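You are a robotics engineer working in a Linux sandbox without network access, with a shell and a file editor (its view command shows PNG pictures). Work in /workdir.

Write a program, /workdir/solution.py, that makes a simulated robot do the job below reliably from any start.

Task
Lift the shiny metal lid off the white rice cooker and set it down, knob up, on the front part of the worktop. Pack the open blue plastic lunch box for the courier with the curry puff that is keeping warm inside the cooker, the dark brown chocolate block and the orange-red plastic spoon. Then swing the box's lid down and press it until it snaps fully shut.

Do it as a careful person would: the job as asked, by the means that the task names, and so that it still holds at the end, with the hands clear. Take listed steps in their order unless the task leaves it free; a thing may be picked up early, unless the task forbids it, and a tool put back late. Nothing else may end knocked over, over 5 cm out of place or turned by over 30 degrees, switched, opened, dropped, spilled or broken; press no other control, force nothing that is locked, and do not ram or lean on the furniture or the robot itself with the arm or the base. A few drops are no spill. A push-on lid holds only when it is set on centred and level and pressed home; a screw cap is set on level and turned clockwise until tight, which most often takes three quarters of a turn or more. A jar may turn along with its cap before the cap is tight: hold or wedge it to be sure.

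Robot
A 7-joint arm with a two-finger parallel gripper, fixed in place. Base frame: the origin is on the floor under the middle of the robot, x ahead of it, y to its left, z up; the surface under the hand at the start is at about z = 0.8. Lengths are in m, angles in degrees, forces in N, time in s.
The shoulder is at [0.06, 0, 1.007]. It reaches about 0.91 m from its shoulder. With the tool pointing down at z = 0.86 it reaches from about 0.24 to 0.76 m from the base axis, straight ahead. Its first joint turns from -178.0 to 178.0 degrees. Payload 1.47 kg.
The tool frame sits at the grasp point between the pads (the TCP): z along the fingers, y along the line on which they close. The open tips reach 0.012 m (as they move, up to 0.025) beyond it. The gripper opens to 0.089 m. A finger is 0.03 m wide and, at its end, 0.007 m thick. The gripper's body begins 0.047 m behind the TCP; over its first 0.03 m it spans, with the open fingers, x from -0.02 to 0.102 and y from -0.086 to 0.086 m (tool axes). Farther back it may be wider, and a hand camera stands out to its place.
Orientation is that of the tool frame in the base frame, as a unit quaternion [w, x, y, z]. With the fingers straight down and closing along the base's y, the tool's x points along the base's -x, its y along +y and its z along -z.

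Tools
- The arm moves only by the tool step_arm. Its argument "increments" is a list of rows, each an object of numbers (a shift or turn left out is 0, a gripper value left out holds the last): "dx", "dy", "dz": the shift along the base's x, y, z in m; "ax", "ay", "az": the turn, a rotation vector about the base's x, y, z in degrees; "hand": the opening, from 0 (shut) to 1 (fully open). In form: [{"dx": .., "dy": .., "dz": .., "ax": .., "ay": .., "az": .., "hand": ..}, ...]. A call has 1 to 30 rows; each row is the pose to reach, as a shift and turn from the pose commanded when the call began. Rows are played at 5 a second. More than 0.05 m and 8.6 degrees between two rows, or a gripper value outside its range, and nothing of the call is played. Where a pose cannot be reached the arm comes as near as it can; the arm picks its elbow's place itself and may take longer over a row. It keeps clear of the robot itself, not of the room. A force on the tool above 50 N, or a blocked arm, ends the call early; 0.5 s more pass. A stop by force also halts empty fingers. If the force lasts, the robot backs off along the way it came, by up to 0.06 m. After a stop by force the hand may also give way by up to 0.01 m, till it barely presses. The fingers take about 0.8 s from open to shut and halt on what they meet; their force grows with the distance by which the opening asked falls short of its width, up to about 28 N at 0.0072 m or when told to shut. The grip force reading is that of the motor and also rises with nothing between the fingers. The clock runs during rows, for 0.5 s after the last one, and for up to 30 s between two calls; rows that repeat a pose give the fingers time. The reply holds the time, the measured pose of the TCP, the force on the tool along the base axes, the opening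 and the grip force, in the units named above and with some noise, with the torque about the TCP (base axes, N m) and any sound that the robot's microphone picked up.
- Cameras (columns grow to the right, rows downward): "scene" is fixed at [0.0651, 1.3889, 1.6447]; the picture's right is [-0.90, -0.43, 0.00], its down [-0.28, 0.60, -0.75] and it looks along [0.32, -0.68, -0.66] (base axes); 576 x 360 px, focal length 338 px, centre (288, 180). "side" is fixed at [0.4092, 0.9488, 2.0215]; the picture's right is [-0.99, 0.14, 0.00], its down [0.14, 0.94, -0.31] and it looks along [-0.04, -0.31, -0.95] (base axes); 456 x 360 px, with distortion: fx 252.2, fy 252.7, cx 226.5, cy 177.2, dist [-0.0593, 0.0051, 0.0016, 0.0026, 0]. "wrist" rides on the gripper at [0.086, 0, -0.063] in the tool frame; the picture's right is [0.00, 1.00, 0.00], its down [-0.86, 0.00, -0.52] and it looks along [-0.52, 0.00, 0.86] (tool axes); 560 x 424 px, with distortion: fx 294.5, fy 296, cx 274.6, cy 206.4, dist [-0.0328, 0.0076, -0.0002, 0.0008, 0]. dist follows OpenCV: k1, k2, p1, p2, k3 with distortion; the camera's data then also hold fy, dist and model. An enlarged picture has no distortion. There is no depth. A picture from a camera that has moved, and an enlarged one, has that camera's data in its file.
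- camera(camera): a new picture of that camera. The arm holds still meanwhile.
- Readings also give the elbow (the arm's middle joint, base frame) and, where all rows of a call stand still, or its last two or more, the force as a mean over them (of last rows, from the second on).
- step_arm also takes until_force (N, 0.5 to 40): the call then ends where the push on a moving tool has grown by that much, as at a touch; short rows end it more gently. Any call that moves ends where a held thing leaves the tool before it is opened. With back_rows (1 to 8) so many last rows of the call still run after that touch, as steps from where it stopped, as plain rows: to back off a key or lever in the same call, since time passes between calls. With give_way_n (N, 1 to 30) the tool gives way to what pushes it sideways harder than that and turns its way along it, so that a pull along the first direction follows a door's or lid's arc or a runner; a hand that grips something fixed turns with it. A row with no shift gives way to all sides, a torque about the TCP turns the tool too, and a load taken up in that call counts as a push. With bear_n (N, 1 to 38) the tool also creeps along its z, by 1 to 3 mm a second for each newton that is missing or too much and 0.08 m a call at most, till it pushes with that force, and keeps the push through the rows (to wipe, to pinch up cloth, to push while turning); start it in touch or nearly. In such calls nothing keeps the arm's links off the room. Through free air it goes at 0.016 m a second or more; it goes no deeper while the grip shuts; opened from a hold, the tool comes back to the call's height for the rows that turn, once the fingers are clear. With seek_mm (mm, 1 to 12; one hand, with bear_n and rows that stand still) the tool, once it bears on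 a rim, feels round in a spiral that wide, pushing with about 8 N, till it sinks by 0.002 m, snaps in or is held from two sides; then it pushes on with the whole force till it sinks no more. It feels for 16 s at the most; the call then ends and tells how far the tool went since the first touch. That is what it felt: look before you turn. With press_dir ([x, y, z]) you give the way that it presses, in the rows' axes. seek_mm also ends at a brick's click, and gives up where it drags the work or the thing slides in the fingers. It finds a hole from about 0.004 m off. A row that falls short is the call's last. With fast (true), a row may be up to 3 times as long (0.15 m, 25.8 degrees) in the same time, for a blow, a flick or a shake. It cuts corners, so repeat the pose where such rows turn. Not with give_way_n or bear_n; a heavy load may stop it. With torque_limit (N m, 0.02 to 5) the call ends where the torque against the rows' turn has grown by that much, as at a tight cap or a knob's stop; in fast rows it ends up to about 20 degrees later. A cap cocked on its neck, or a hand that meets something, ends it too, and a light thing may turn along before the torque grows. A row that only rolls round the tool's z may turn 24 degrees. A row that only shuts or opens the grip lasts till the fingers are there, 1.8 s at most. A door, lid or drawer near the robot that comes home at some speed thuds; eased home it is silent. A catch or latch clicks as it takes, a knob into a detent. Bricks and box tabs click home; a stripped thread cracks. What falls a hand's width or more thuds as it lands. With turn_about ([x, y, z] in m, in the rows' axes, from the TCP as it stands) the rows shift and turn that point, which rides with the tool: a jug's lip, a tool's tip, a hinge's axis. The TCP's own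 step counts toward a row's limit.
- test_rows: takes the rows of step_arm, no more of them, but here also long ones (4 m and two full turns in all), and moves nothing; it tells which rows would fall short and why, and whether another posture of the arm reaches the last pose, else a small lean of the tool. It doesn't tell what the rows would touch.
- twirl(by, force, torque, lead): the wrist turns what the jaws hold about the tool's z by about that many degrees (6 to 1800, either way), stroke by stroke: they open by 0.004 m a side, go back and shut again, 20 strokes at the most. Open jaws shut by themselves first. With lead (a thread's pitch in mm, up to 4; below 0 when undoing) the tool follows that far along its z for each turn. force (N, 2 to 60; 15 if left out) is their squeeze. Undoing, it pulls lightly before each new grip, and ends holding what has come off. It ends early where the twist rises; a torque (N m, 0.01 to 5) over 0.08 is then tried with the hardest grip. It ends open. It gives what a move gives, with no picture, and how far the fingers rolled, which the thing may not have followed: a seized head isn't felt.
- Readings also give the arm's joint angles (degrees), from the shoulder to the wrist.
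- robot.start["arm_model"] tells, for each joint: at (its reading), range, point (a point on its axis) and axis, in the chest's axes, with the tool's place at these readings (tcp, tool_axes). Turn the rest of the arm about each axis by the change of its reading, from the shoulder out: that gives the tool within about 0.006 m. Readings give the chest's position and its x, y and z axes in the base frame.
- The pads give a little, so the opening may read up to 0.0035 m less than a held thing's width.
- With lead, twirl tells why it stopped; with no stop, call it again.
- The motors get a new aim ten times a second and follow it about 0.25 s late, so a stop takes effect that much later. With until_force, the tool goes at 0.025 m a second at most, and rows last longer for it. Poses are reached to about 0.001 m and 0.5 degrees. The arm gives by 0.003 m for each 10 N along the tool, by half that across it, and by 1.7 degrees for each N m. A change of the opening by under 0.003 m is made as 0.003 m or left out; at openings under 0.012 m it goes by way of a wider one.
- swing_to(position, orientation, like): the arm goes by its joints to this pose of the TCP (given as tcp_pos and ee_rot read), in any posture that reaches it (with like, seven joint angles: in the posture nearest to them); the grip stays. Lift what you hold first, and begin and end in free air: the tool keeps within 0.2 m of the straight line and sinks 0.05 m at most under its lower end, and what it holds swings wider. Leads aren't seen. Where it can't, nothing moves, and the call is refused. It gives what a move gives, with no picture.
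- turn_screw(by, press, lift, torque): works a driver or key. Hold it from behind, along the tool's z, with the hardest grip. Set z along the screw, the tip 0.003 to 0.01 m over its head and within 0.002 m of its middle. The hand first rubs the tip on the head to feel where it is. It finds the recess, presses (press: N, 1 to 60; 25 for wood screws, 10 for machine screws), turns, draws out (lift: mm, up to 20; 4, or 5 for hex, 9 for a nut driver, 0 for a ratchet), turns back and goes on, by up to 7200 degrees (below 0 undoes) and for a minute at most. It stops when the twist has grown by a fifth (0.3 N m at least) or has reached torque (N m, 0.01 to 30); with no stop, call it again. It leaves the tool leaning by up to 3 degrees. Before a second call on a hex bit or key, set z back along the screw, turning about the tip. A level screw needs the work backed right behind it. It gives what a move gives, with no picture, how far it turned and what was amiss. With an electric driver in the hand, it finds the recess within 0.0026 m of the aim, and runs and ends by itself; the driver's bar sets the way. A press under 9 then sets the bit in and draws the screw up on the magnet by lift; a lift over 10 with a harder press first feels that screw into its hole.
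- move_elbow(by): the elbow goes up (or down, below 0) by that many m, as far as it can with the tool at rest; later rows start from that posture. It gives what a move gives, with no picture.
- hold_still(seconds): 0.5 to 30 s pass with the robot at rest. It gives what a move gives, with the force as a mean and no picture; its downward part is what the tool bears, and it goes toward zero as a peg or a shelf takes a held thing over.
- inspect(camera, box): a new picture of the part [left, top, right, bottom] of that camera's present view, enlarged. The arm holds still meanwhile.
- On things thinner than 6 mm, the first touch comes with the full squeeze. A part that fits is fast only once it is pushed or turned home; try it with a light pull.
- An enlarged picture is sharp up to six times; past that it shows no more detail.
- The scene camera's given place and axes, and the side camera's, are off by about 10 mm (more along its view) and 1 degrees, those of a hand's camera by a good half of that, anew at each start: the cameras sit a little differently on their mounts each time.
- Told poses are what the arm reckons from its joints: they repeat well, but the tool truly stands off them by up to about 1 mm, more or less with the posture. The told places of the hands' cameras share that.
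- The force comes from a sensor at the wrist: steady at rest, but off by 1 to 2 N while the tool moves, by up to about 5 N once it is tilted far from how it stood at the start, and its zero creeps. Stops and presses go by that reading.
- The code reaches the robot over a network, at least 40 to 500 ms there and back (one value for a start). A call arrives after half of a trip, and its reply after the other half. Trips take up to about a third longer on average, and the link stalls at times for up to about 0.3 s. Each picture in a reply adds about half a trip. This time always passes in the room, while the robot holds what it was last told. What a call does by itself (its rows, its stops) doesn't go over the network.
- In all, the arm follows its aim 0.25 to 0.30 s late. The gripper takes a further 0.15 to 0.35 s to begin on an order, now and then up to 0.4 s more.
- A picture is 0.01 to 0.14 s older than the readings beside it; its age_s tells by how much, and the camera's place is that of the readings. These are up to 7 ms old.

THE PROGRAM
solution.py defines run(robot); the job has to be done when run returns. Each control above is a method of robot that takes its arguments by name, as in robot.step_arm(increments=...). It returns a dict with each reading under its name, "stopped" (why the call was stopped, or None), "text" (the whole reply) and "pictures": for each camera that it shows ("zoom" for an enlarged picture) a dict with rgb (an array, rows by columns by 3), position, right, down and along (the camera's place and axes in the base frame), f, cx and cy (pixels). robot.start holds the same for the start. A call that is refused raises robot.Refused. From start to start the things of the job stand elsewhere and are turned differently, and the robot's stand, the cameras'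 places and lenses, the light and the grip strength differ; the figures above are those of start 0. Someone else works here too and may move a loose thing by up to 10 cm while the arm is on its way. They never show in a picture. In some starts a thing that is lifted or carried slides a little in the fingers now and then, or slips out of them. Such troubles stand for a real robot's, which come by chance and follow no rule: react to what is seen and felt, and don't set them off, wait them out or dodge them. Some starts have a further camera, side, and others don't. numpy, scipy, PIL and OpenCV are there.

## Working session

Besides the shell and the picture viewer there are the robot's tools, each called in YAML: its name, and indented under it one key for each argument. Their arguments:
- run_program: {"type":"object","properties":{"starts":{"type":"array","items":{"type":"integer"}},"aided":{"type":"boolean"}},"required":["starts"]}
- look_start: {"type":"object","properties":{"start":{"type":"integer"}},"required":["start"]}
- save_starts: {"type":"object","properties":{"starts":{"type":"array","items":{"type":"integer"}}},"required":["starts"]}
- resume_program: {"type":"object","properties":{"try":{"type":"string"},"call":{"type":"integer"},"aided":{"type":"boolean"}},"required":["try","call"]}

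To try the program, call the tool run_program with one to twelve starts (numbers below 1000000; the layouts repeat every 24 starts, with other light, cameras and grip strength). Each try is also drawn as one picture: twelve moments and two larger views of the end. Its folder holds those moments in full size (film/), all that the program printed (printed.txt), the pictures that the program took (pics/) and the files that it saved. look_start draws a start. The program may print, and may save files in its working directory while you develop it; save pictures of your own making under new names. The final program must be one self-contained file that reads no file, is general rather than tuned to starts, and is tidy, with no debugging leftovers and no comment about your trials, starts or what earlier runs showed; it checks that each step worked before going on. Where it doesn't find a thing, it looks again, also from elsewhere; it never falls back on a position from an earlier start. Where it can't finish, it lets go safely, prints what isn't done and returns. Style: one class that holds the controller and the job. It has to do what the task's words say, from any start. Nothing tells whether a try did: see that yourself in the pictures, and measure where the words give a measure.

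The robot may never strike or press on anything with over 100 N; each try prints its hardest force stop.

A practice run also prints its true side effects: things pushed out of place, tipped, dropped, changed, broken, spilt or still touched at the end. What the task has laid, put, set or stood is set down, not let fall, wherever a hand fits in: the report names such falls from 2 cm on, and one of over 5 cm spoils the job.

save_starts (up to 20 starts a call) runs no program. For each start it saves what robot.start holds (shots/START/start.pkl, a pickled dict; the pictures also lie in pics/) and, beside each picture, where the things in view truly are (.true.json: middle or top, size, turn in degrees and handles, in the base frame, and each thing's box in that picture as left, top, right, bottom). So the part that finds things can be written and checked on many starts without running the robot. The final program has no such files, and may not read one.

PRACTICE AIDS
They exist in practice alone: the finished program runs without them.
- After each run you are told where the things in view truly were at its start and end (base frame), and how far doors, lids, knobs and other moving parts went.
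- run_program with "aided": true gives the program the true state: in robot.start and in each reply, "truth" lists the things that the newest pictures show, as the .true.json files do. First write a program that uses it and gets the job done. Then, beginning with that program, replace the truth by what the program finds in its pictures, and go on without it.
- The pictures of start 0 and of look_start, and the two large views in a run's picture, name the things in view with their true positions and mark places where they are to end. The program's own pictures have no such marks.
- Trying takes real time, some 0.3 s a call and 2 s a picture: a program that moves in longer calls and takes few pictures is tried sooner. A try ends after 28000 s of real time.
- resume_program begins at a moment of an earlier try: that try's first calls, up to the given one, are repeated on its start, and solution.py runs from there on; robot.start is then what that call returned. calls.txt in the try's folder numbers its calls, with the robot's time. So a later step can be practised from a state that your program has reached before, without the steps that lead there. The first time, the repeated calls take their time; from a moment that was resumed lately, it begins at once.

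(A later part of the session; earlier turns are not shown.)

View /workdir/v/b.png

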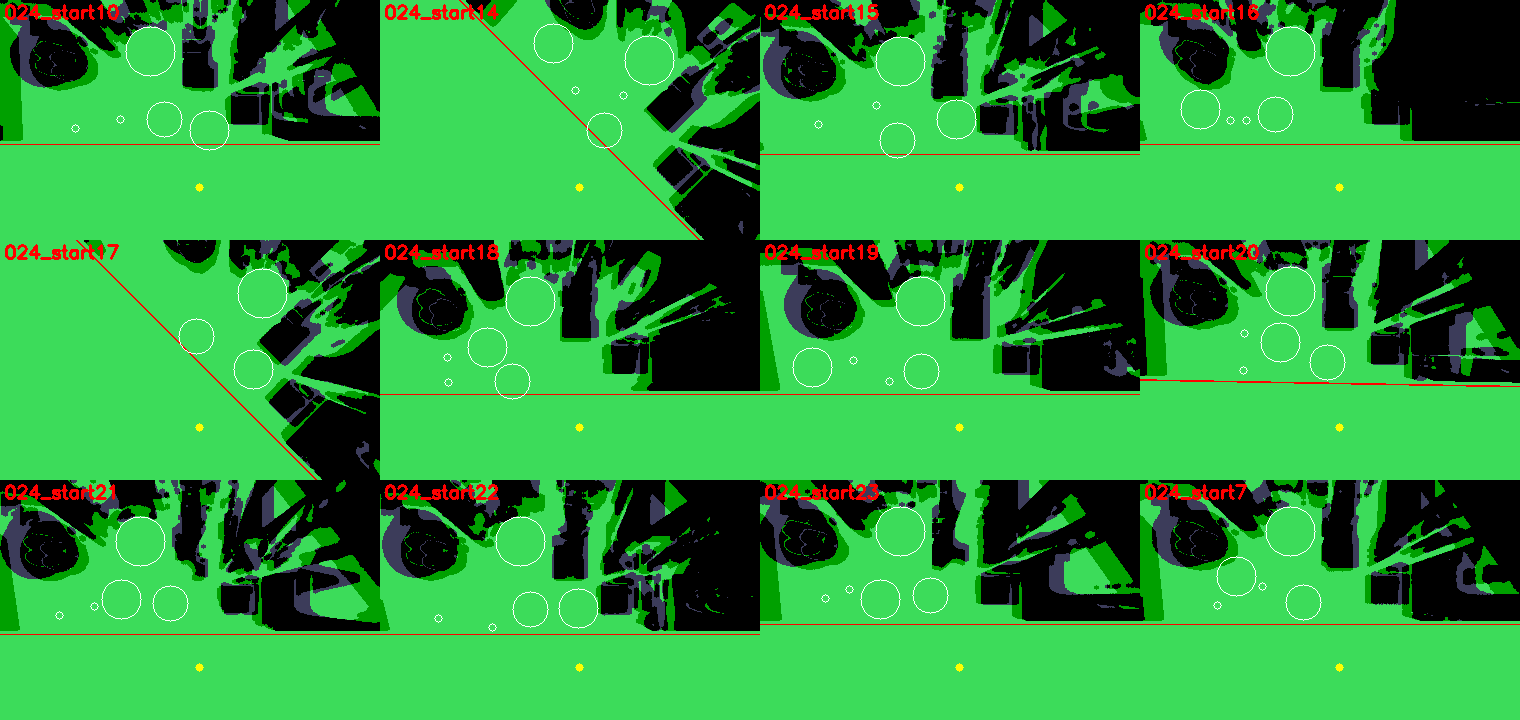

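View /workdir/v/a.png

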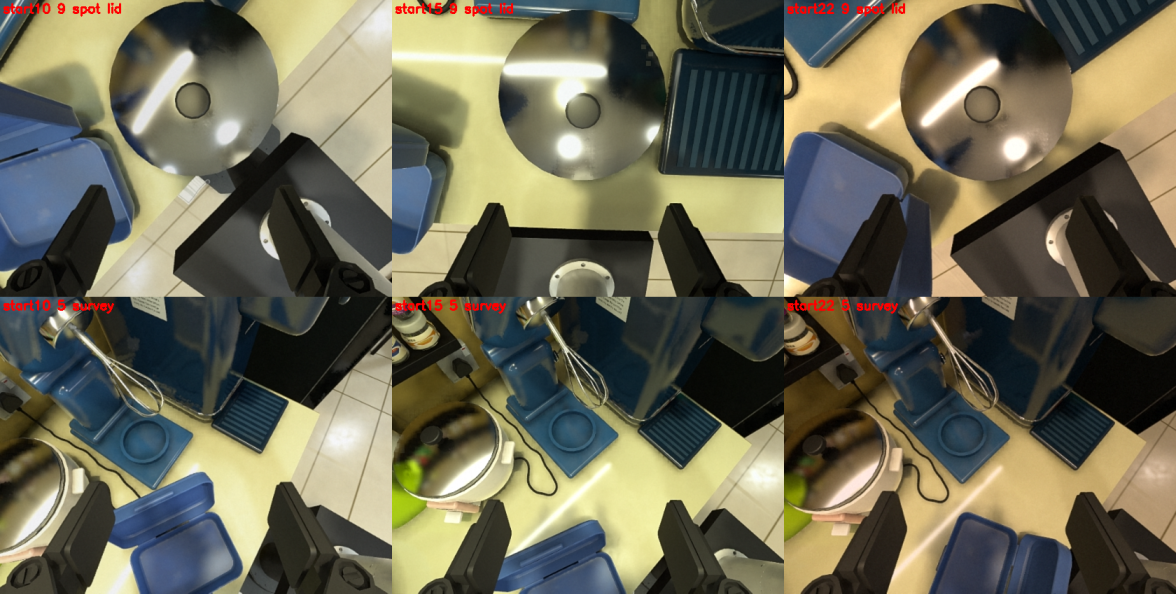

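```bash
cd /workdir && ls && wc -l src/*
```

```text
__pycache__
base.py
build.sh
colours.pkl
data.py
exp.py
exp1.py
exp_head.py
exp_spoon.py
fake.py
g.py
items.pkl
label.py
lay.py
log.txt
mont.py
mounts.pkl
pics
pk.py
px.pkl
rep.sh
runs
sh.py
shots
showmap.py
solution.py
src
src_v1
src_v2
start0
t1.py
t2.py
t3.py
t_bundle.py
t_cal.py
t_col.py
t_fin.py
t_fshape.py
t_items.py
t_items2.py
t_kin.py
t_mask.py
t_one.py
t_proj.py
t_px.py
t_rect.py
t_ring.py
t_room.py
t_rot.py
t_route.py
t_sc.py
t_stat.py
tab.py
two.py
v
vlib.py
  356 src/a_geo.py
  281 src/b_vision.py
  371 src/c_arm.py
  208 src/d_look.py
  246 src/e_job.py
  101 src/x_truth.py
   61 src/y_dev.py
    4 src/z_run.py
 1628 total
```

```bash
cd /workdir && cat src/e_job.py
```

```text
    # ----------------------------------------------------------- the job

    def is_packed(self, name):
        """Whether an item lies wholly inside the box and low enough for the lid."""
        if name not in self.things:
            return False
        points = into(self.things["box"], np.vstack(solids(name, self.things[name])))
        return prism_distance(points, BOX_HALF - 0.002, 0, BOX_RIM + 0.015).max() < 0

    def is_holding(self, name, width):
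        """Whether the fingers press on something of about this width."""
        least = 1 if name == "curry puff" else 5
        slack = 0.005 if name == "spoon" else 0.01
        return self.reply["grasp_force"] > least and abs(self.reply["grip_width"] - width) < slack

    def line_up(self, name):
        """Bring the open fingers close over a thing, looking at it on the way. Gives the grasp."""
        for _ in range(5):
            plan = self.plan_knob_grasp() if name == "lid" else self.plan_grasp(name)
            if plan.cost > UNSAFE:
                self.find(name)
                continue
            thing = self.things[name]
            pos, rot = plan.pose
            self.travel(pos - rot[:, 2] * HOVER, rot)
            self.grip(plan.width + GRASPS[name].spare)
            for close in (False, True):
                seen = self.spot(name)
                if not seen or has_moved(thing, self.things[name], 0.012, 12 * DEG):
                    break
                pos, rot = carried(plan.pose, thing, self.things[name])
                if close:
                    return pos, rot, plan.width
                if not self.follow([(pos - rot[:, 2] * 0.056, rot)], 0.005, until_force=6):
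                    raise RuntimeError(f"the hand met something over the {name}")
            self.withdraw()
            if not seen:
                self.find(name)
        raise RuntimeError(f"could not line up on the {name}")

    def pick(self, name):
        """Take a thing and lift it off its footing."""
        pos, rot, width = self.line_up(name)
        self.failed_grasps.append(azimuth(rot[:, 0]))
        propped = self.things[name].at[2] > BOX_FLOOR + 0.004
        end = pos - UP * (0 if name != "spoon" else 0.01 if propped else 0.004)
        self.follow([(pos - rot[:, 2] * 0.04, rot), (end, rot)], 0.005, until_force=3.5)
        if self.pos[2] - pos[2] > 0.004:
            raise RuntimeError(f"the hand met something over the {name}")
        if name == "curry puff":
            self.squeeze(width)
        elif name == "chocolate":
            self.grip(width - 0.006)
        else:
            self.grip(0, give_way_n=4) if name == "lid" else self.grip(0)
        if not self.is_holding(name, width):
            raise RuntimeError(f"missed the {name}")
        self.failed_grasps.clear()
        self.load = as_load(name, self.things.pop(name), (self.pos, self.rot), width)
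        if name == "lid":
            self.shift(UP * 0.03, 0.01)
            if self.pos[2] > POT_RIM + LID_HEIGHT:
                self.shift(-self.inward * 0.05, 0.02)
        else:
            self.shift(-rot[:, 2] * 0.012, 0.006)
            if name == "curry puff" and 1 < self.reply["grasp_force"] < 3:
                self.grip(self.opening - SMALLEST_GRIP_STEP)
        self.check_load()

    def check_load(self):
        if not self.is_holding(self.load.name, self.load.width):
            raise RuntimeError(f"lost the {self.load.name}")

    def set_down(self, pose, place):
        """Lower what is held until it stands, then let go and back away."""
        pos, rot = pose
        self.go((pos + UP * CARRY_HEIGHT, rot), pace=0.02)
        for _ in range(2):
            touched = self.touch(pos - UP * 0.012, rot, 2.5)
            self.check_load()
            if self.pos[2] - pos[2] < 0.005:
                break
        if self.pos[2] - pos[2] > 0.024 or not touched:
            self.go((pos + UP * CARRY_HEIGHT, rot), pace=0.02)
            raise RuntimeError(f"found no footing for the {self.load.name}")
        load, self.load = self.load, None
        self.things[load.name] = place
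        self.grip(self.reply["grip_width"] + RELEASE_SPARE * (2 if load.name == "lid" else 1))
        clear = self.pos - self.rot[:, 2] * 0.02
        self.go((clear, self.rot), (clear + UP * 0.08, self.rot), pace=0.02)

    def withdraw(self):
        """Back the hand out of where it is, along its fingers."""
        inside = "cooker" in self.things and norm(flat(self.pos - self.things["cooker"].at)) < COOKER_RADIUS
        height = POT_RIM + 0.03 if inside else TABLE + (0.085 if self.load else 0.13)
        if self.pos[2] < height:
            self.follow([(self.pos + self.rot[:, 2] * (height - self.pos[2]) / self.rot[2, 2], self.rot)], 0.02)

    def move_lid(self):
        """Lift the lid off the cooker and stand it on the front part of the worktop."""
        if not self.load:
            if "lid" not in self.things:
                self.find("lid")
            self.pick("lid")
        plan = self.plan_lid_spot(self.load)
        self.travel(plan.pose[0] + UP * CARRY_HEIGHT, plan.pose[1])
        self.set_down(plan.pose, plan.place)
        self.find("lid")
        if norm(self.things["lid"].at - plan.place.at) > 0.04:
            raise RuntimeError("the lid is not where it was put")

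    def pack(self, name):
        """Put one item on the floor of the box."""
        if not self.load:
            if name not in self.things:
                self.find(name)
            if self.is_packed(name) and self.plan_grasp(name).cost > TIGHT:
                return
            self.pick(name)
        confirmed = False
        for _ in range(4):
            if self.things["box"].tilt < FLAP_OPEN:
                raise RuntimeError("the box's lid has come down")
            plan = self.plan_packing(name)
            self.withdraw()
            self.check_load()
            self.travel(plan.pose[0] + UP * CARRY_HEIGHT, plan.pose[1])
            self.check_load()
            if confirmed or self.box_is_in_place():
                return self.set_down(plan.pose, plan.place)
            confirmed = self.confirm_box()
        raise RuntimeError("could not line up on the box")

    def confirm_box(self):
        """Find the box anew and move what is packed along with it. True if it stands where it stood."""
        before, packed = self.things["box"], list(filter(self.is_packed, SIZES))
        self.find("box")
        box = self.things["box"]
        for name in packed:
            item = self.things[name]
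            self.things[name] = posed(out_of(box, into(before, item.at)), item.yaw + box.yaw - before.yaw)
        return box.tilt == before.tilt and not has_moved(before, box, 0.01, 6 * DEG)

    def missing_items(self):
        """Look into the box and name the items that are not in it."""
        self.find("box")
        for name in SIZES:
            if not self.spot(name, self.things["box"].view) and name in self.things:
                self.last_places[name] = self.things.pop(name).at
        return [name for name in SIZES if not self.is_packed(name)]

    def swing_flap(self):
        """Push the box's lid over until it lies on the box."""
        plan = self.plan_swing()
        self.grip(0)
        self.travel(plan.way[0] + UP * 0.07, plan.rot)
        if not self.box_is_in_place():
            if not self.confirm_box():
                raise RuntimeError("the box has moved")
            self.grip(0)
            self.travel(plan.way[0] + UP * 0.07, plan.rot)
        if self.touch(plan.way[0], plan.rot, 3):
            self.shift(UP * 0.06)
            self.find("box")
            raise RuntimeError("the hand met something behind the box")
        self.follow([(pos, plan.rot) for pos in plan.way[1:]], 0.02, until_force=12)
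        self.shift(UP * 0.05)
        self.things["box"].tilt = FLAP_AJAR
        self.find("box")
        if self.things["box"].tilt > FLAP_AJAR:
            raise RuntimeError("the box's lid is still up")

    def snap_flap(self):
        """Press the lid at its catch, harder each time, until it stays down."""
        pos, rot = self.plan_press()
        self.grip(0)
        self.travel(pos + UP * 0.04, rot)
        for force in (14, 24, 38):
            self.touch(pos - UP * 0.02, rot, force)
            clicked = "click" in self.reply["text"]
            self.shift(UP * 0.018, 0.006)
            self.touch(pos - UP * 0.006, rot, 2)
            standing = self.pos[2] - pos[2]
            self.shift(UP * 0.008, 0.006)
            if standing < (0.004 if clicked else 0.002):
                self.shift(UP * 0.08)
                return
        raise RuntimeError("the box's lid does not snap shut")

    def close_box(self):
        if self.things["box"].tilt > FLAP_AJAR:
            self.swing_flap()
        self.snap_flap()

    def persist(self, step, *arguments):
        """Run a step; after a mishap, free the hand and try again."""
        for tries_left in reversed(range(8)):
            try:
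                return step(*arguments)
            except (RuntimeError, self.robot.Refused) as mishap:
                print(f"{step.__name__}: {mishap}")
                if not tries_left:
                    raise
                self.recover()

    def recover(self):
        self.note(self.robot.hold_still(seconds=1))
        if self.load and not self.is_holding(self.load.name, self.load.width):
            over_pot = norm(flat(self.pos - self.things["cooker"].at)) < POT_RADIUS
            floor = TABLE if not over_pot else LID_SEAT if self.load.name == "lid" else POT_FLOOR
            self.last_places[self.load.name], self.load = flat(self.pos) + UP * floor, None
        if not self.load and self.reply["grasp_force"] > 1.5 and self.reply["grip_width"] > 0.004:
            self.grip(self.reply["grip_width"] + RELEASE_SPARE)
        self.withdraw()

    def let_go(self):
        """Stand what is still held on whatever is under it and lift the hand clear."""
        if self.load:
            self.touch(self.pos + self.rot[:, 2] * (TABLE - self.pos[2]) / self.rot[2, 2], self.rot, 3)
            self.load = None
            self.grip(self.reply["grip_width"] + RELEASE_SPARE)
        self.withdraw()
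        self.follow([(self.pos + UP * np.clip(TRAVEL_HEIGHT - self.pos[2], 0, 0.15), self.rot)])

    def run(self):
        to_do = ["set the cooker's lid down"] + [f"pack the {name}" for name in SIZES] + ["shut the box"]
        try:
            self.persist(self.survey)
            self.persist(self.move_lid)
            to_do.pop(0)
            missing = list(SIZES)
            for _ in range(3):
                for name in missing:
                    self.persist(self.pack, name)
                    to_do.remove(f"pack the {name}")
                missing = self.persist(self.missing_items)
                to_do = [f"pack the {name}" for name in missing] + to_do[-1:]
                if not missing:
                    self.persist(self.close_box)
                    to_do = []
                    break
        except (RuntimeError, self.robot.Refused) as mishap:
            print(f"Giving up: {mishap}")
        self.let_go()
        print("Not done: " + ", ".join(to_do) if to_do else "The lunch box is packed and shut.")
```

```bash
cd /workdir && cat src/a_geo.py
```

```text
"""Take the lid off the rice cooker, pack the lunch box and snap it shut."""
from functools import cache
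from itertools import cycle
from types import SimpleNamespace

import cv2
import numpy as np
from scipy import ndimage
from scipy.optimize import differential_evolution, least_squares
from scipy.signal import fftconvolve
from scipy.spatial.transform import Rotation

# Sizes are in metres, angles in radians unless they go through DEG.
DEG = np.pi / 180
UP = np.array([0.0, 0.0, 1.0])
TABLE = 0.8
FULL_OPENING, SMALLEST_GRIP_STEP = 0.089, 0.0031
TRAVEL_HEIGHT, SURVEY_HEIGHT, REACH = TABLE + 0.25, TABLE + 0.52, 0.91

POT_RADIUS, POT_FLOOR, POT_RIM = 0.09, TABLE + 0.042, TABLE + 0.16
COOKER_RADIUS, LEVER_REACH, LEVER_TOP = 0.125, 0.145, TABLE + 0.09
LID_RADIUS, LID_RIM, LID_HEIGHT, LID_SEAT = 0.101, 0.008, 0.056, TABLE + 0.154
KNOB_RADIUS, KNOB_GRIP_HEIGHT = 0.0185, 0.057

BOX_HALF, BOX_INNER = np.array([0.105, 0.069]), np.array([0.091, 0.055])
BOX_FLOOR, BOX_RIM = TABLE + 0.004, TABLE + 0.043
HINGE = np.array([0.0, 0.071, TABLE + 0.044])
FLAP_DEPTH, FLAP_OPEN, FLAP_AJAR = 0.031, 105 * DEG, 3 * DEG

SIZES = {"curry puff": np.array([0.076, 0.042, 0.022]),
         "chocolate": np.array([0.045, 0.032, 0.02]),
         "spoon": np.array([0.13, 0.039, 0.007])}
HANDLE_WIDTH, BOWL_LENGTH = 0.01, 0.06

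# How each thing is gripped: spare opening, height of the fingertips and of the grip over its foot,
# the hand's most skew and roll, its least and most pitch, and its least, best and most shift along it.
# The spoon's thin handle is pinched with the corners of the pads, which reach down to the worktop.
GRASPS = {
    "lid": SimpleNamespace(spare=0.034, gap=0.028, height=0.048),
    "curry puff": SimpleNamespace(spare=0.016, gap=0.002, height=0.009, skew=15 * DEG, roll=16 * DEG,
                                  pitch=(0, 30 * DEG), along=(-0.012, 0.0, 0.012)),
    "chocolate": SimpleNamespace(spare=0.022, gap=0.003, height=0.009, skew=8 * DEG, roll=12 * DEG,
                                 pitch=(0, 30 * DEG), along=(-0.006, 0.0, 0.006)),
    "spoon": SimpleNamespace(spare=0.018, gap=0.0, height=0.002, skew=10 * DEG, roll=3.5 * DEG,
                             pitch=(15 * DEG, 28 * DEG), along=(-0.048, -0.016, -0.013))}
HOVER, CARRY_HEIGHT, RELEASE_SPARE = 0.11, 0.057, 0.01

# The costs above which a pose is too tight to be worth trying, and too tight to be safe.
TIGHT, UNSAFE = 70, 130

# Where the items go in the box's frame; the lane along the hinge is kept for the spoon.
SLOTS = {"curry puff": [(0.038, -0.018), (-0.038, -0.018)],
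         "chocolate": [(0.05, -0.02), (-0.05, -0.02)],
         "spoon": [(0.0, 0.028)]}
SPOON_LANE = 0.006

# The lid's middle is aimed this far behind the worktop's front edge.
LID_DEPTH = 0.18

CELL = 0.005
GRID = np.stack(np.meshgrid(np.arange(-0.2, 1.0, CELL), np.arange(-0.9, 1.0, CELL), TABLE,
                            indexing="ij"), axis=-1)[:, :, 0]


# ---------------------------------------------------------------- geometry

def norm(v):
    return np.linalg.norm(v, axis=-1)


def unit(v):
    return v / np.maximum(norm(v), 1e-9)[..., None]


def dot(a, b):
    return np.sum(a * b, axis=-1)


def vec(x, y, z):
    return np.stack(np.broadcast_arrays(x, y, z), axis=-1).astype(float)


def heading(angle):
    return vec(np.cos(angle), np.sin(angle), 0)


def azimuth(v):
    return np.arctan2(v[..., 1], v[..., 0])


def flat(v):
    return v * [1, 1, 0]


def wrap(angle):
    return (angle + np.pi) % (2 * np.pi) - np.pi


def turn(rotation_vector):
    v = np.asarray(rotation_vector, float)
    return Rotation.from_rotvec(v.reshape(-1, 3)).as_matrix().reshape(v.shape + (3,))


def spin(angle):
    return turn(vec(0, 0, angle))


def apply(rotation, v):
    return np.einsum("...ij,...j->...i", rotation, v)


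def attitude(yaw, pitch=0.0, roll=0.0):
    """Tool axes, fingers down, camera toward yaw. Pitch lifts the camera, roll one finger."""
    return (spin(yaw) @ turn(vec(roll, 0, 0)) @ turn(vec(0, -np.asarray(pitch), 0))
            @ np.diag([1.0, -1.0, -1.0]))


def lean_and_yaw(rotation):
    """Split tool axes into a lean from upright (a rotation vector) and a yaw."""
    axis = np.cross(-UP, rotation[:, 2])
    lean = unit(axis) * np.arctan2(norm(axis), -rotation[2, 2])
    return lean, azimuth(turn(-lean) @ rotation[:, 0])


def corner_angle(a, b, opposite):
    """The angle between two sides of a triangle."""
    return np.arccos(np.clip((a ** 2 + b ** 2 - opposite ** 2) / (2 * a * b), -1, 1))


def excess(value, limit):
    return np.maximum(value - limit, 0)


def prism_distance(points, half, bottom, top, radius=0.0):
    """Signed distance to an upright prism on a rounded rectangle around the origin."""
    q = np.abs(points[..., :2]) - half + radius
    side = norm(np.maximum(q, 0)) + np.minimum(q.max(axis=-1), 0) - radius
    height = np.maximum(bottom - points[..., 2], points[..., 2] - top)
    return (np.hypot(np.maximum(side, 0), np.maximum(height, 0))
            + np.minimum(np.maximum(side, height), 0))


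def cylinder_distance(points, radius, bottom, top):
    return prism_distance(points, radius, bottom, top, radius)


def posed(at, yaw=0.0, tilt=0.0, roll=0.0):
    """A thing's place (the middle of its underside) and turn. The box's tilt is that of its lid."""
    return SimpleNamespace(at=at, yaw=yaw, tilt=tilt, roll=roll)


def own_axes(thing):
    """A thing's axes, but for its roll, which closing fingers undo."""
    return spin(thing.yaw) @ turn([0, -thing.tilt, 0])


def into(thing, points):
    """Base-frame points in the frame of a thing that has a place and a yaw."""
    return (points - flat(thing.at)) @ spin(thing.yaw)


def out_of(thing, points):
    return np.asarray(points) @ spin(thing.yaw).T + flat(thing.at)


def flap_axes(angle):
    """Axes of the box's lid in the box's frame; they are the box's own when it is shut."""
    return turn(vec(-angle, 0, 0))


def ring(radius, z, count=48):
    return heading(np.arange(count) * 2 * np.pi / count) * radius + UP * z


def rounded_rectangle(half, radius, z):
    angles = (np.arange(4)[:, None] + np.linspace(0, 1, 6)).ravel() * np.pi / 2
    signs = np.repeat([[1, 1], [-1, 1], [-1, -1], [1, -1]], 6, axis=0)
    centres = signs * (np.asarray(half) - radius)
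    return vec(centres[:, 0], centres[:, 1], z) + heading(angles) * radius


def block(*ranges):
    return np.stack(np.meshgrid(*ranges), axis=-1).reshape(-1, 3)


@cache
def shape(name):
    """The convex parts of a thing in its own frame; the box's lid is given shut, from its hinge."""
    if name == "box":
        tray = [rounded_rectangle(BOX_HALF - inset, 0.022, z) for inset, z in ((0.013, TABLE), (0.001, BOX_RIM))]
        flap = [rounded_rectangle(BOX_HALF - inset, 0.022, z) for inset, z in ((0.002, 0), (0.002, 0.012), (0.0065, 0.028))]
        return [np.vstack(tray), np.vstack(flap) - flat(HINGE)]
    length, width, height = SIZES[name]
    if name == "spoon":
        bowl = ring(1, 0.005, 20) * [BOWL_LENGTH / 2, width / 2, 1] + [(length - BOWL_LENGTH) / 2, 0, 0]
        return [bowl, block((-length / 2, 0.01), (-HANDLE_WIDTH / 2, HANDLE_WIDTH / 2), (0, 0.003))]
    if name == "chocolate":
        foot = rounded_rectangle((length / 2, width / 2), 0.003, 0)
    else:
        arc = heading(np.linspace(0, np.pi, 13)) * [length / 2, width - 0.004, 0] - [0, width / 2 - 0.004, 0]
        foot = np.vstack([arc, block((-0.035, 0.035), -width / 2, 0)])
    return [np.vstack([foot + UP * 0.002, foot + UP * (height - 0.002)])]


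def solids(name, thing):
    """The convex parts of a thing in the base frame."""
    if name == "box":
        tray, flap = shape(name)
        return [out_of(thing, tray), out_of(thing, flap @ flap_axes(thing.tilt).T + HINGE)]
    axes = own_axes(thing) @ turn([thing.roll, 0, 0])
    return [part @ axes.T + thing.at for part in shape(name)]


def finger_parts(opening):
    """Generous convex parts that hold the fingers and their links, in tool axes."""
    y, tip = opening / 2, tip_reach(opening)
    pad = np.vstack([block((-0.017, 0.017), (y - 0.001, y + 0.009), tip + 0.001),
                     block((-0.017, 0.017), (y - 0.001, y + 0.017), tip - 0.042)])
    link = np.vstack([block((-0.016, 0.016), (y, y + 0.024), tip - 0.038),
                      block((-0.018, 0.018), (0.0, 0.045 + y / 2), -0.07)])
    return [part * [1, side, 1] for part in (pad, link) for side in (1, -1)]


def tip_reach(opening):
    """How far the fingertips stand beyond the TCP at this opening."""
    return np.sqrt(0.055 ** 2 - (opening / 2 - 0.009) ** 2) - 0.03


def hand_points(opening):
    """Points on the edges of the fingers, knuckles, body and camera, in tool axes."""
    y, tip = opening / 2, tip_reach(opening)
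    swing = np.arcsin((y - 0.009) / 0.055) + 27 * DEG
    knuckle = (0.007, 0.035 + 0.056 * np.sin(swing), 0.056 * np.cos(swing) - 0.091)
    both_sides = [
        [(0.016, y, tip - 0.04), (0.016, y, tip), (0.0, y, tip)],
        [(0.016, y + 0.007, tip - 0.04), (0.016, y + 0.007, tip)],
        [(0.009, y + 0.0135, tip - 0.009), (0.009, y + 0.0135, tip - 0.038),
         (0.009, y + 0.02, tip - 0.046), knuckle],
        [(0.029, 0.0, -0.047), (0.029, 0.03, -0.047), (0.038, 0.01, -0.15), (0.04, 0.02, -0.26)],
        [(0.018, 0.052, -0.047), (0.018, 0.047, -0.15), (0.02, 0.04, -0.26)]]
    one_side = [
        [(0.036, 0.005, -0.122), (0.0745, 0.013, -0.077), (0.0975, 0.013, -0.065),
         (0.1095, 0.013, -0.085), (0.0875, 0.013, -0.098)],
        [(-0.034, 0.018, -0.083), (-0.056, 0.018, -0.083), (-0.056, 0.018, -0.12)]]
    points = []
    for line in both_sides + one_side:
        mirrors = [(sx, sy, 1) for sx in ((1, -1) if line in both_sides else (1,)) for sy in (1, -1)]
        for a, b in zip(np.array(line), np.array(line[1:])):
            run = np.linspace(a, b, int(norm(b - a) / (0.016 if b[2] > -0.2 else 0.04)) + 2)
            points += [run * mirror for mirror in mirrors]
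    return np.unique(np.round(np.vstack(points), 4), axis=0)


def outline(opening, load):
    """Points on the hand and on what it holds, in tool axes."""
    return np.vstack([hand_points(opening)] + ([load.points] if load else []))


def lowest_tip(rotation, opening):
    """How far the lowest fingertip corner lies below the TCP."""
    down = -rotation[..., 2, :]
    return (0.016 * np.abs(down[..., 0]) + (opening / 2 + 0.007) * np.abs(down[..., 1])
            + tip_reach(opening) * down[..., 2])


def footprint(name):
    """Points around the foot of a thing, in its own frame."""
    if name == "lid":
        return ring(LID_RADIUS, 0, 40)
    half = SIZES[name][:2] / 2
    if name == "spoon":
        bowl = ring(1, 0, 12) * [BOWL_LENGTH / 2, half[1], 0] + [half[0] - BOWL_LENGTH / 2, 0, 0]
        handle = [(x, y * HANDLE_WIDTH / 2, 0) for x in np.linspace(-half[0], 0, 5) for y in (-1, 1)]
        return np.vstack([bowl, handle])
    corners = rounded_rectangle(half, 0.006 if name == "chocolate" else 0.015, 0)[::2]
    return np.vstack([corners, ring(1, 0, 4) * np.r_[half, 0]])


def grip_lines(name, thing):
    """The yaws of the hand at which an item can be gripped, each with its width there."""
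    length, width = SIZES[name][0], HANDLE_WIDTH if name == "spoon" else SIZES[name][1]
    lines = [(thing.yaw, width), (thing.yaw + np.pi, width)]
    if name == "chocolate":
        lines += [(thing.yaw + np.pi / 2, length), (thing.yaw - np.pi / 2, length)]
    return lines


def grip_pose(name, thing, rot, width, along=0.0):
    """The tool pose with these axes whose fingers stand on either side of a thing."""
    style = GRASPS[name]
    middle = heading(thing.yaw) * np.asarray(along)[..., None] + UP * style.height
    rise = style.gap + lowest_tip(rot, width) - style.height
    lean = own_axes(thing) @ spin(-thing.yaw)
    return thing.at + apply(lean, middle + rot[..., 2] * (rise / rot[..., 2, 2])[..., None]), lean @ rot


def as_load(name, thing, pose, width):
    """How a thing sits in the hand: the tool's axes in its frame, its foot and outline in the tool's."""
    pos, rot = pose
    axes = (spin(azimuth(rot[:, 0])) if name == "lid" else own_axes(thing)).T @ rot
    foot = (thing.at - pos) @ rot
    return SimpleNamespace(name=name, width=width, rot=axes, foot=foot, points=foot + footprint(name) @ axes)


def carried(pose, before, after):
    """A tool pose that has moved along with a thing."""
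    rot = spin(after.yaw - before.yaw)
    return after.at + rot @ (pose[0] - before.at), rot @ pose[1]


def has_moved(before, after, distance, angle):
    return norm(after.at - before.at) > distance or abs(wrap(after.yaw - before.yaw)) > angle


def placed(points, pos, rot):
    """Points given in tool axes, for each of several tool poses."""
    return pos[..., None, :] + points @ np.swapaxes(rot, -1, -2)


def on_map(values, points):
    """What a map over GRID holds at these points."""
    cells = np.rint((points[..., :2] - GRID[0, 0, :2]) / CELL).astype(int)
    cells = np.clip(cells, 0, np.array(values.shape) - 1)
    return values[cells[..., 0], cells[..., 1]]


def signed_distance(inside):
    """For each cell of a map, how far it lies inside the marked area; negative outside."""
    return (ndimage.distance_transform_edt(inside) - ndimage.distance_transform_edt(~inside)) * CELL


def shortfall(margin, distance):
    """A cost for coming closer than the margin: about one for the first millimetre."""
    missing = excess(margin, distance) * 1000
    return missing + missing ** 2 / 5


def search(cost, bounds, rounds=30):
    """Minimise a cost that takes one array of candidates per bounded variable."""
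    found = differential_evolution(lambda x: cost(*x), bounds, maxiter=rounds, popsize=12, tol=0,
                                   seed=0, polish=False, vectorized=True, updating="deferred")
    return found.x, found.fun


def cheapest_profile(cost, heights, first, last):
    """The level at which to pass each station, given a cost for each station and level, and its total."""
    totals, choices = np.where(np.arange(len(heights)) == first, 0, np.inf), []
    for column in cost:
        climb = np.r_[0, np.cumsum((column[1:] + column[:-1]) / 2 * np.diff(heights) / 0.026)]
        options = totals[:, None] + np.abs(climb - climb[:, None]) + column
        choices.append(options.argmin(axis=0))
        totals = options.min(axis=0)
    levels = [last]
    for choice in choices[::-1]:
        levels.insert(0, choice[levels[0]])
    return np.maximum(levels[:-1], levels[1:]), totals[last]
```

```bash
cd /workdir && cat src/b_vision.py
```

```text
# ------------------------------------------------------------------ vision

def make_view(picture, tool):
    """A picture without distortion and with its colours as logarithms, its camera and the tool's pose."""
    lens = np.array([[picture["f"], 0, picture["cx"]], [0, picture.get("fy", picture["f"]), picture["cy"]], [0, 0, 1]])
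    maps = cv2.initUndistortRectifyMap(lens, np.asarray(picture.get("dist", np.zeros(5)), float), None, lens,
                                       picture["rgb"].shape[1::-1], cv2.CV_32FC1)
    rgb = cv2.remap(picture["rgb"].astype(np.float32), *maps, cv2.INTER_LINEAR, borderMode=cv2.BORDER_REPLICATE)
    return SimpleNamespace(rgb=rgb, logs=np.log(cv2.GaussianBlur(rgb, (0, 0), 0.9) + 4), lens=lens, tool=tool,
                           eye=np.array(picture["position"]),
                           axes=np.column_stack([picture[axis] for axis in ("right", "down", "along")]))


def remounted(view, shift, twist=(0, 0, 0)):
    """The view with its camera shifted, and then turned about the TCP, both in tool axes."""
    pos, rot = view.tool
    twist = turn(rot @ twist)
    return SimpleNamespace(**{**vars(view), "eye": pos + twist @ (view.eye + rot @ shift - pos),
                              "axes": twist @ view.axes})


def project(view, points):
    seen = (points - view.eye) @ view.axes @ view.lens.T
    return seen[..., :2] / np.maximum(seen[..., 2:], 1e-3)


def cast(view, pixel, height):
    """The point at this height that a pixel shows."""
    ray = view.axes @ np.linalg.solve(view.lens, np.r_[pixel, 1])
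    return view.eye + ray * (height - view.eye[2]) / min(ray[2], -1e-3)


def sample(view, image, points):
    """What an image in the view's pixels holds at a sheet of points; zero outside the picture."""
    pixels = np.clip(project(view, points), -9, 9999).astype(np.float32)
    return cv2.remap(image.astype(np.float32), pixels[..., 0], pixels[..., 1], cv2.INTER_LINEAR)


def silhouette(view, parts):
    """The pixels that these convex parts cover."""
    mask = np.zeros(view.rgb.shape[:2], np.uint8)
    for part in parts:
        part = part[(part - view.eye) @ view.axes[:, 2] > 0.005]
        if len(part):
            corners = np.rint(np.clip(project(view, part), -8000, 8000) * 8).astype(np.int32)
            cv2.fillConvexPoly(mask, cv2.convexHull(corners), 1, shift=3)
    return mask > 0


def outside(view, parts, pixels):
    """How far each pixel reaches outside the silhouette of these convex parts; negative inside."""
    distances = []
    for part in parts:
        corners = project(view, part)
        hull = corners[cv2.convexHull(corners.astype(np.float32), returnPoints=False)[:, 0]]
        normals = unit((np.roll(hull, -1, axis=0) - hull)[:, ::-1] * [1, -1]).T
        distances.append((pixels @ normals - (corners @ normals).max(axis=0)).max(axis=1))
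    return np.min(distances, axis=0) + 0.5


def grown(mask, *steps):
    """A mask grown by each number of pixels in turn, or shrunk where that is below zero."""
    for step in steps:
        disc = cv2.getStructuringElement(cv2.MORPH_ELLIPSE, (2 * abs(step) + 1,) * 2)
        mask = (cv2.dilate if step > 0 else cv2.erode)(mask.astype(np.uint8), disc) > 0
    return mask


def contours(mask):
    return cv2.findContours(mask.astype(np.uint8), cv2.RETR_EXTERNAL, cv2.CHAIN_APPROX_NONE)[0]


def border(mask, hidden, most=120):
    """Pixels spread along the visible part of a mask's outer border."""
    pixels = np.vstack([np.zeros((0, 1, 2), int), *contours(mask)])[:, 0]
    pixels = pixels[~grown(hidden, 2)[pixels[:, 1], pixels[:, 0]]]
    return pixels[::len(pixels) // most + 1]


def blobs(mask, least):
    """The connected patches of a mask with at least so many pixels, holes filled, and their middles."""
    for contour in contours(grown(mask, 2, -3, 1)):
        if cv2.contourArea(contour) >= least:
            blob = cv2.drawContours(np.zeros(mask.shape, np.uint8), [contour], 0, 1, cv2.FILLED) > 0
            yield blob, np.argwhere(blob).mean(axis=0)[::-1]


def trimmed(view, blob):
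    """A blob with its border moved to where the colour is halfway between its own and its surroundings'."""
    core, near = grown(blob, -1), grown(blob, 3)
    gaps = []
    for region in (core, ~near):
        weight = region.astype(np.float32)
        mean = cv2.blur(view.rgb * weight[..., None], (11, 11)) / (cv2.blur(weight, (11, 11))[..., None] + 1e-6)
        gaps.append(norm(view.rgb - mean))
    return grown(core | (near & (gaps[0] < gaps[1])), 1, -1)


def worktop_tint(views):
    """Red and blue against green for the worktop, the commonest pale yellow in these views."""
    logs = np.vstack([view.logs[::3, ::3].reshape(-1, 3) for view in views])
    tints = logs[:, ::2] - logs[:, 1:2]
    pale = (logs[:, 1] > np.log(110)) & (logs.max(axis=1) < np.log(250)) & (np.abs(tints[:, 0] - 0.04) < 0.2)
    tints = tints[pale & (np.abs(tints[:, 1] + 0.35) < 0.45)]
    if len(tints) < 500:
        raise RuntimeError("cannot see the worktop")
    return np.median(tints[tints[:, 1] < np.mean(np.percentile(tints[:, 1], [10, 95]))], axis=0)


def colour_masks(view, tint):
    """The pixels that have the colour of each kind of thing, judged against the worktop's."""
    red, blue = np.moveaxis(view.logs[..., ::2] - view.logs[..., 1:2] - tint, -1, 0)
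    light = view.logs[..., 1] - np.log(60)
    brown = (red + 0.25 * blue + 0.02 * light ** 2 > 0.145 + 0.03 * light) & (red > 0.1)
    yellow = ~brown & (red > -0.15) & (light > -0.6) & (blue < np.minimum(0.33 * light - 0.12, 0.13 * light - 0.03))
    pale = (np.abs(red + 0.02) < 0.14) & (np.abs(blue - 0.12) < 0.32) & (light > 0)
    masks = {
        "box": (blue + 0.6 * red > 0.33) & (red < -0.04) & (light > -1) & (light < 1.3),
        "spoon": (red > 0.3) & (red + 0.3 * light > 0.55),
        "chocolate": brown & (red + 0.3 * light < 0.55) & (light > -1.7) & (light < 0.85),
        "curry puff": yellow & (red - 0.5 * blue > 0.11),
        "yellow": yellow,
        "worktop": pale & (blue + 0.8 * red < 0.075),
        "floor": pale & (blue + 0.8 * red > 0.1) & (light > 0.5) & (view.logs.min(axis=-1) < np.log(205)),
        "pale": pale,
        "dull": (np.abs(red) < 0.25) & (np.abs(blue - 0.05) < 0.4)}
    return {kind: mask & ~view.hidden for kind, mask in masks.items()}


def robust_fit(misfit, starts, keep=3):
    """The numbers that make a misfit in pixels smallest, stray pixels aside, from the best of the starts."""
    for loss in ("soft_l1", "cauchy"):
        fits = [least_squares(misfit, start, loss=loss, xtol=1e-4, ftol=1e-3, max_nfev=20) for start in starts]
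        starts = [fit.x for fit in sorted(fits, key=lambda fit: fit.cost)[:keep]]
    return starts[0]


def mount_shift(views):
    """How far the hand's camera sits off its told place, in tool axes, going by the open fingers."""
    view, brightest = views[0], np.max([view.logs.mean(axis=-1) for view in views], axis=0)
    y, tip = FULL_OPENING / 2, tip_reach(FULL_OPENING) - 0.0003
    pad = np.vstack([block((-0.0146, 0.0146), (y + 0.0004, y + 0.0077), tip),
                     block((-0.0146, 0.0146), (y + 0.0004, y + 0.0098), tip - 0.04)])
    pads = [placed(pad * [1, side, 1], *view.tool) for side in (1, -1)]
    rows, pixels = np.indices(brightest.shape)[0], []
    for pad in pads:
        expected = silhouette(view, [pad])
        labels = ndimage.label(grown(brightest < np.percentile(brightest[expected], 25) + 0.8, -2, 2))[0]
        finger = labels == np.bincount(labels[expected & (labels > 0)], minlength=1).argmax()
        pixels.append(border(finger, rows > rows[finger].min() + 95))

    def misfit(shift):
        return outside(remounted(view, shift / 1000), pads, np.vstack(pixels))

    if min(map(len, pixels)) > 40:
        shift = robust_fit(misfit, [np.zeros(3)])
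        if np.median(np.abs(misfit(shift))) < 1.5 and norm(shift) < 30:
            return shift / 1000
    raise RuntimeError("cannot make out the fingers")


def mount_twist(matches):
    """The turn of the hand's camera at which several views of the box agree, and the box's pose."""
    def box(x):
        return posed(matches[0].at + vec(x[0], x[1], 0) / 1000, matches[0].yaw + x[2] * DEG, matches[0].tilt)

    def misfit(x):
        return np.concatenate([5 * x[3:]] + [outside(remounted(match.view, np.zeros(3), x[3:] * DEG),
                                                     solids("box", box(x)), match.pixels) for match in matches])

    best = robust_fit(misfit, [np.zeros(6)])
    return best[3:] * DEG, box(best)


def scored(found, view, name, blob, hidden):
    """A thing's pose with how well it covers a blob, and how much of it is in view."""
    parts = solids(name, found)
    model = silhouette(view, parts) & ~hidden
    found.score = np.sum(model & (blob | view.masks[name])) / max(np.sum(model | (blob & ~hidden)), 1)
    found.shown = np.mean(sample(view, ~hidden, np.vstack(parts)[None]))
    found.view, found.pixels = view, border(blob, hidden)
    return found


def fit_level(view, name, blob, hidden, guesses):
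    """Slide and turn a thing from the guesses until its silhouette matches a blob."""
    pixels = border(blob, hidden)
    if len(pixels) < 20:
        return None

    def thing(x):
        return posed(vec(x[0] / 1000, x[1] / 1000, guesses[0].at[2]), x[2] * DEG, guesses[0].tilt)

    best = robust_fit(lambda x: outside(view, solids(name, thing(x)), pixels),
                      [np.r_[guess.at[:2] * 1000, guess.yaw / DEG] for guess in guesses])
    return scored(thing(best), view, name, blob, hidden)


def fit_propped(level, blob, earlier):
    """Fit a spoon that lies on other things, also to earlier matches of it from elsewhere."""
    sight = level.view.eye - level.at

    def spoon(x):
        return posed(level.at + (vec(x[0], x[1], 0) + sight / sight[2] * abs(x[2])) / 1000, *(x[3:] * DEG))

    def misfit(x):
        parts = solids("spoon", spoon(x))
        return np.concatenate([x[4:] / 12] + [outside(match.view, parts, match.pixels) for match in [level] + earlier])

    best = robust_fit(misfit, [[0, 0, 25, level.yaw / DEG, tilt, roll] for tilt in (-25, 0, 25) for roll in (-25, 25)])
    return scored(spoon(best), level.view, "spoon", blob, level.view.hidden)


def best_of(matches):
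    return max(filter(None, matches), key=lambda match: match.score * min(match.shown + 0.3, 1), default=None)


def is_plain(match):
    return match is not None and match.score > 0.68 and match.shown > 0.5


def circle_scores(views, sheet, radius):
    """For each point of a level sheet, how much of a circle around it runs along edges in the views."""
    radius /= sheet[1, 0, 0] - sheet[0, 0, 0]
    steps = np.arange(-int(radius) - 3, int(radius) + 4)
    offsets = steps[:, None] + 1j * steps
    band = np.exp(-(np.abs(offsets) - radius) ** 2)
    edges, shown = 0, 0
    for view in views:
        top, visible = sample(view, view.logs, sheet), grown(sample(view, ~view.hidden, sheet) > 0.99, -2)
        slopes = ((cv2.Sobel(top, -1, 0, 1) + 1j * cv2.Sobel(top, -1, 1, 0)) ** 2).sum(axis=-1)
        edges, shown = edges + visible * slopes / (np.abs(slopes) + 0.3), shown + visible
    return (fftconvolve(edges, band * np.exp(-2j * np.angle(offsets)), "same").real
            / np.maximum(fftconvolve(shown, band, "same"), 0.6 * len(views) ** 0.5 * band.sum()))


def peak(scores):
    return np.unravel_index(scores.argmax(), scores.shape)


def patch(centre, reach, cell=0.001):
    steps = np.arange(-reach, reach, cell)
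    return centre + vec(steps[:, None], steps, 0)


def votes(views, masks, height=TABLE):
    """A map of how many of the views show their mask at this height."""
    return sum(sample(view, mask, flat(GRID) + UP * height) for view, mask in zip(views, masks))


def metal_discs(views, foot):
    """A map of how well the views show a dull disc of the lid's size that stands at this height."""
    dull, shown = (ndimage.uniform_filter(votes(views, masks, foot + LID_RIM), 28)
                   for masks in ([view.masks["dull"] for view in views], [~view.hidden for view in views]))
    return (circle_scores(views, flat(GRID) + UP * (foot + LID_RIM), LID_RADIUS)
            * np.clip(2 * dull / (shown + 0.01) - 0.4, 0, 1))


def fit_lid(view, near):
    """The upright lid near this place, scored by how well its knob and its rim both show."""
    sheet = patch(near, LID_RADIUS + 0.04)
    knob = circle_scores([view], sheet + UP * (LID_HEIGHT - 0.002), KNOB_RADIUS - 0.0015)
    rim = circle_scores([view], sheet + UP * LID_RIM, LID_RADIUS)
    best = peak((knob + 0.5 * rim) * (norm(sheet - near) < 0.04))
    found = posed(sheet[best])
    found.score, found.shown = min(1.25 * knob[best], 2.2 * rim[best]), 1.0
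    return found


def front_edge(views):
    """The direction into the worktop and the offset of the line that best parts it from the floor."""
    top, floor = (votes(views, [view.masks[kind] for view in views])[::2, ::2] for kind in ("worktop", "floor"))
    seen = top + floor > 0.5
    points, sides = GRID[::2, ::2][seen], np.sign(top - floor)[seen]
    options = []
    for inward in heading(np.arange(360) * DEG):
        behind = np.cumsum(np.bincount(((points @ inward + 1.5) / CELL).astype(int), sides))
        options.append((behind.min(), inward, (behind.argmin() + 1) * CELL - 1.5))
    return min(options, key=lambda option: option[0])[1:]
```

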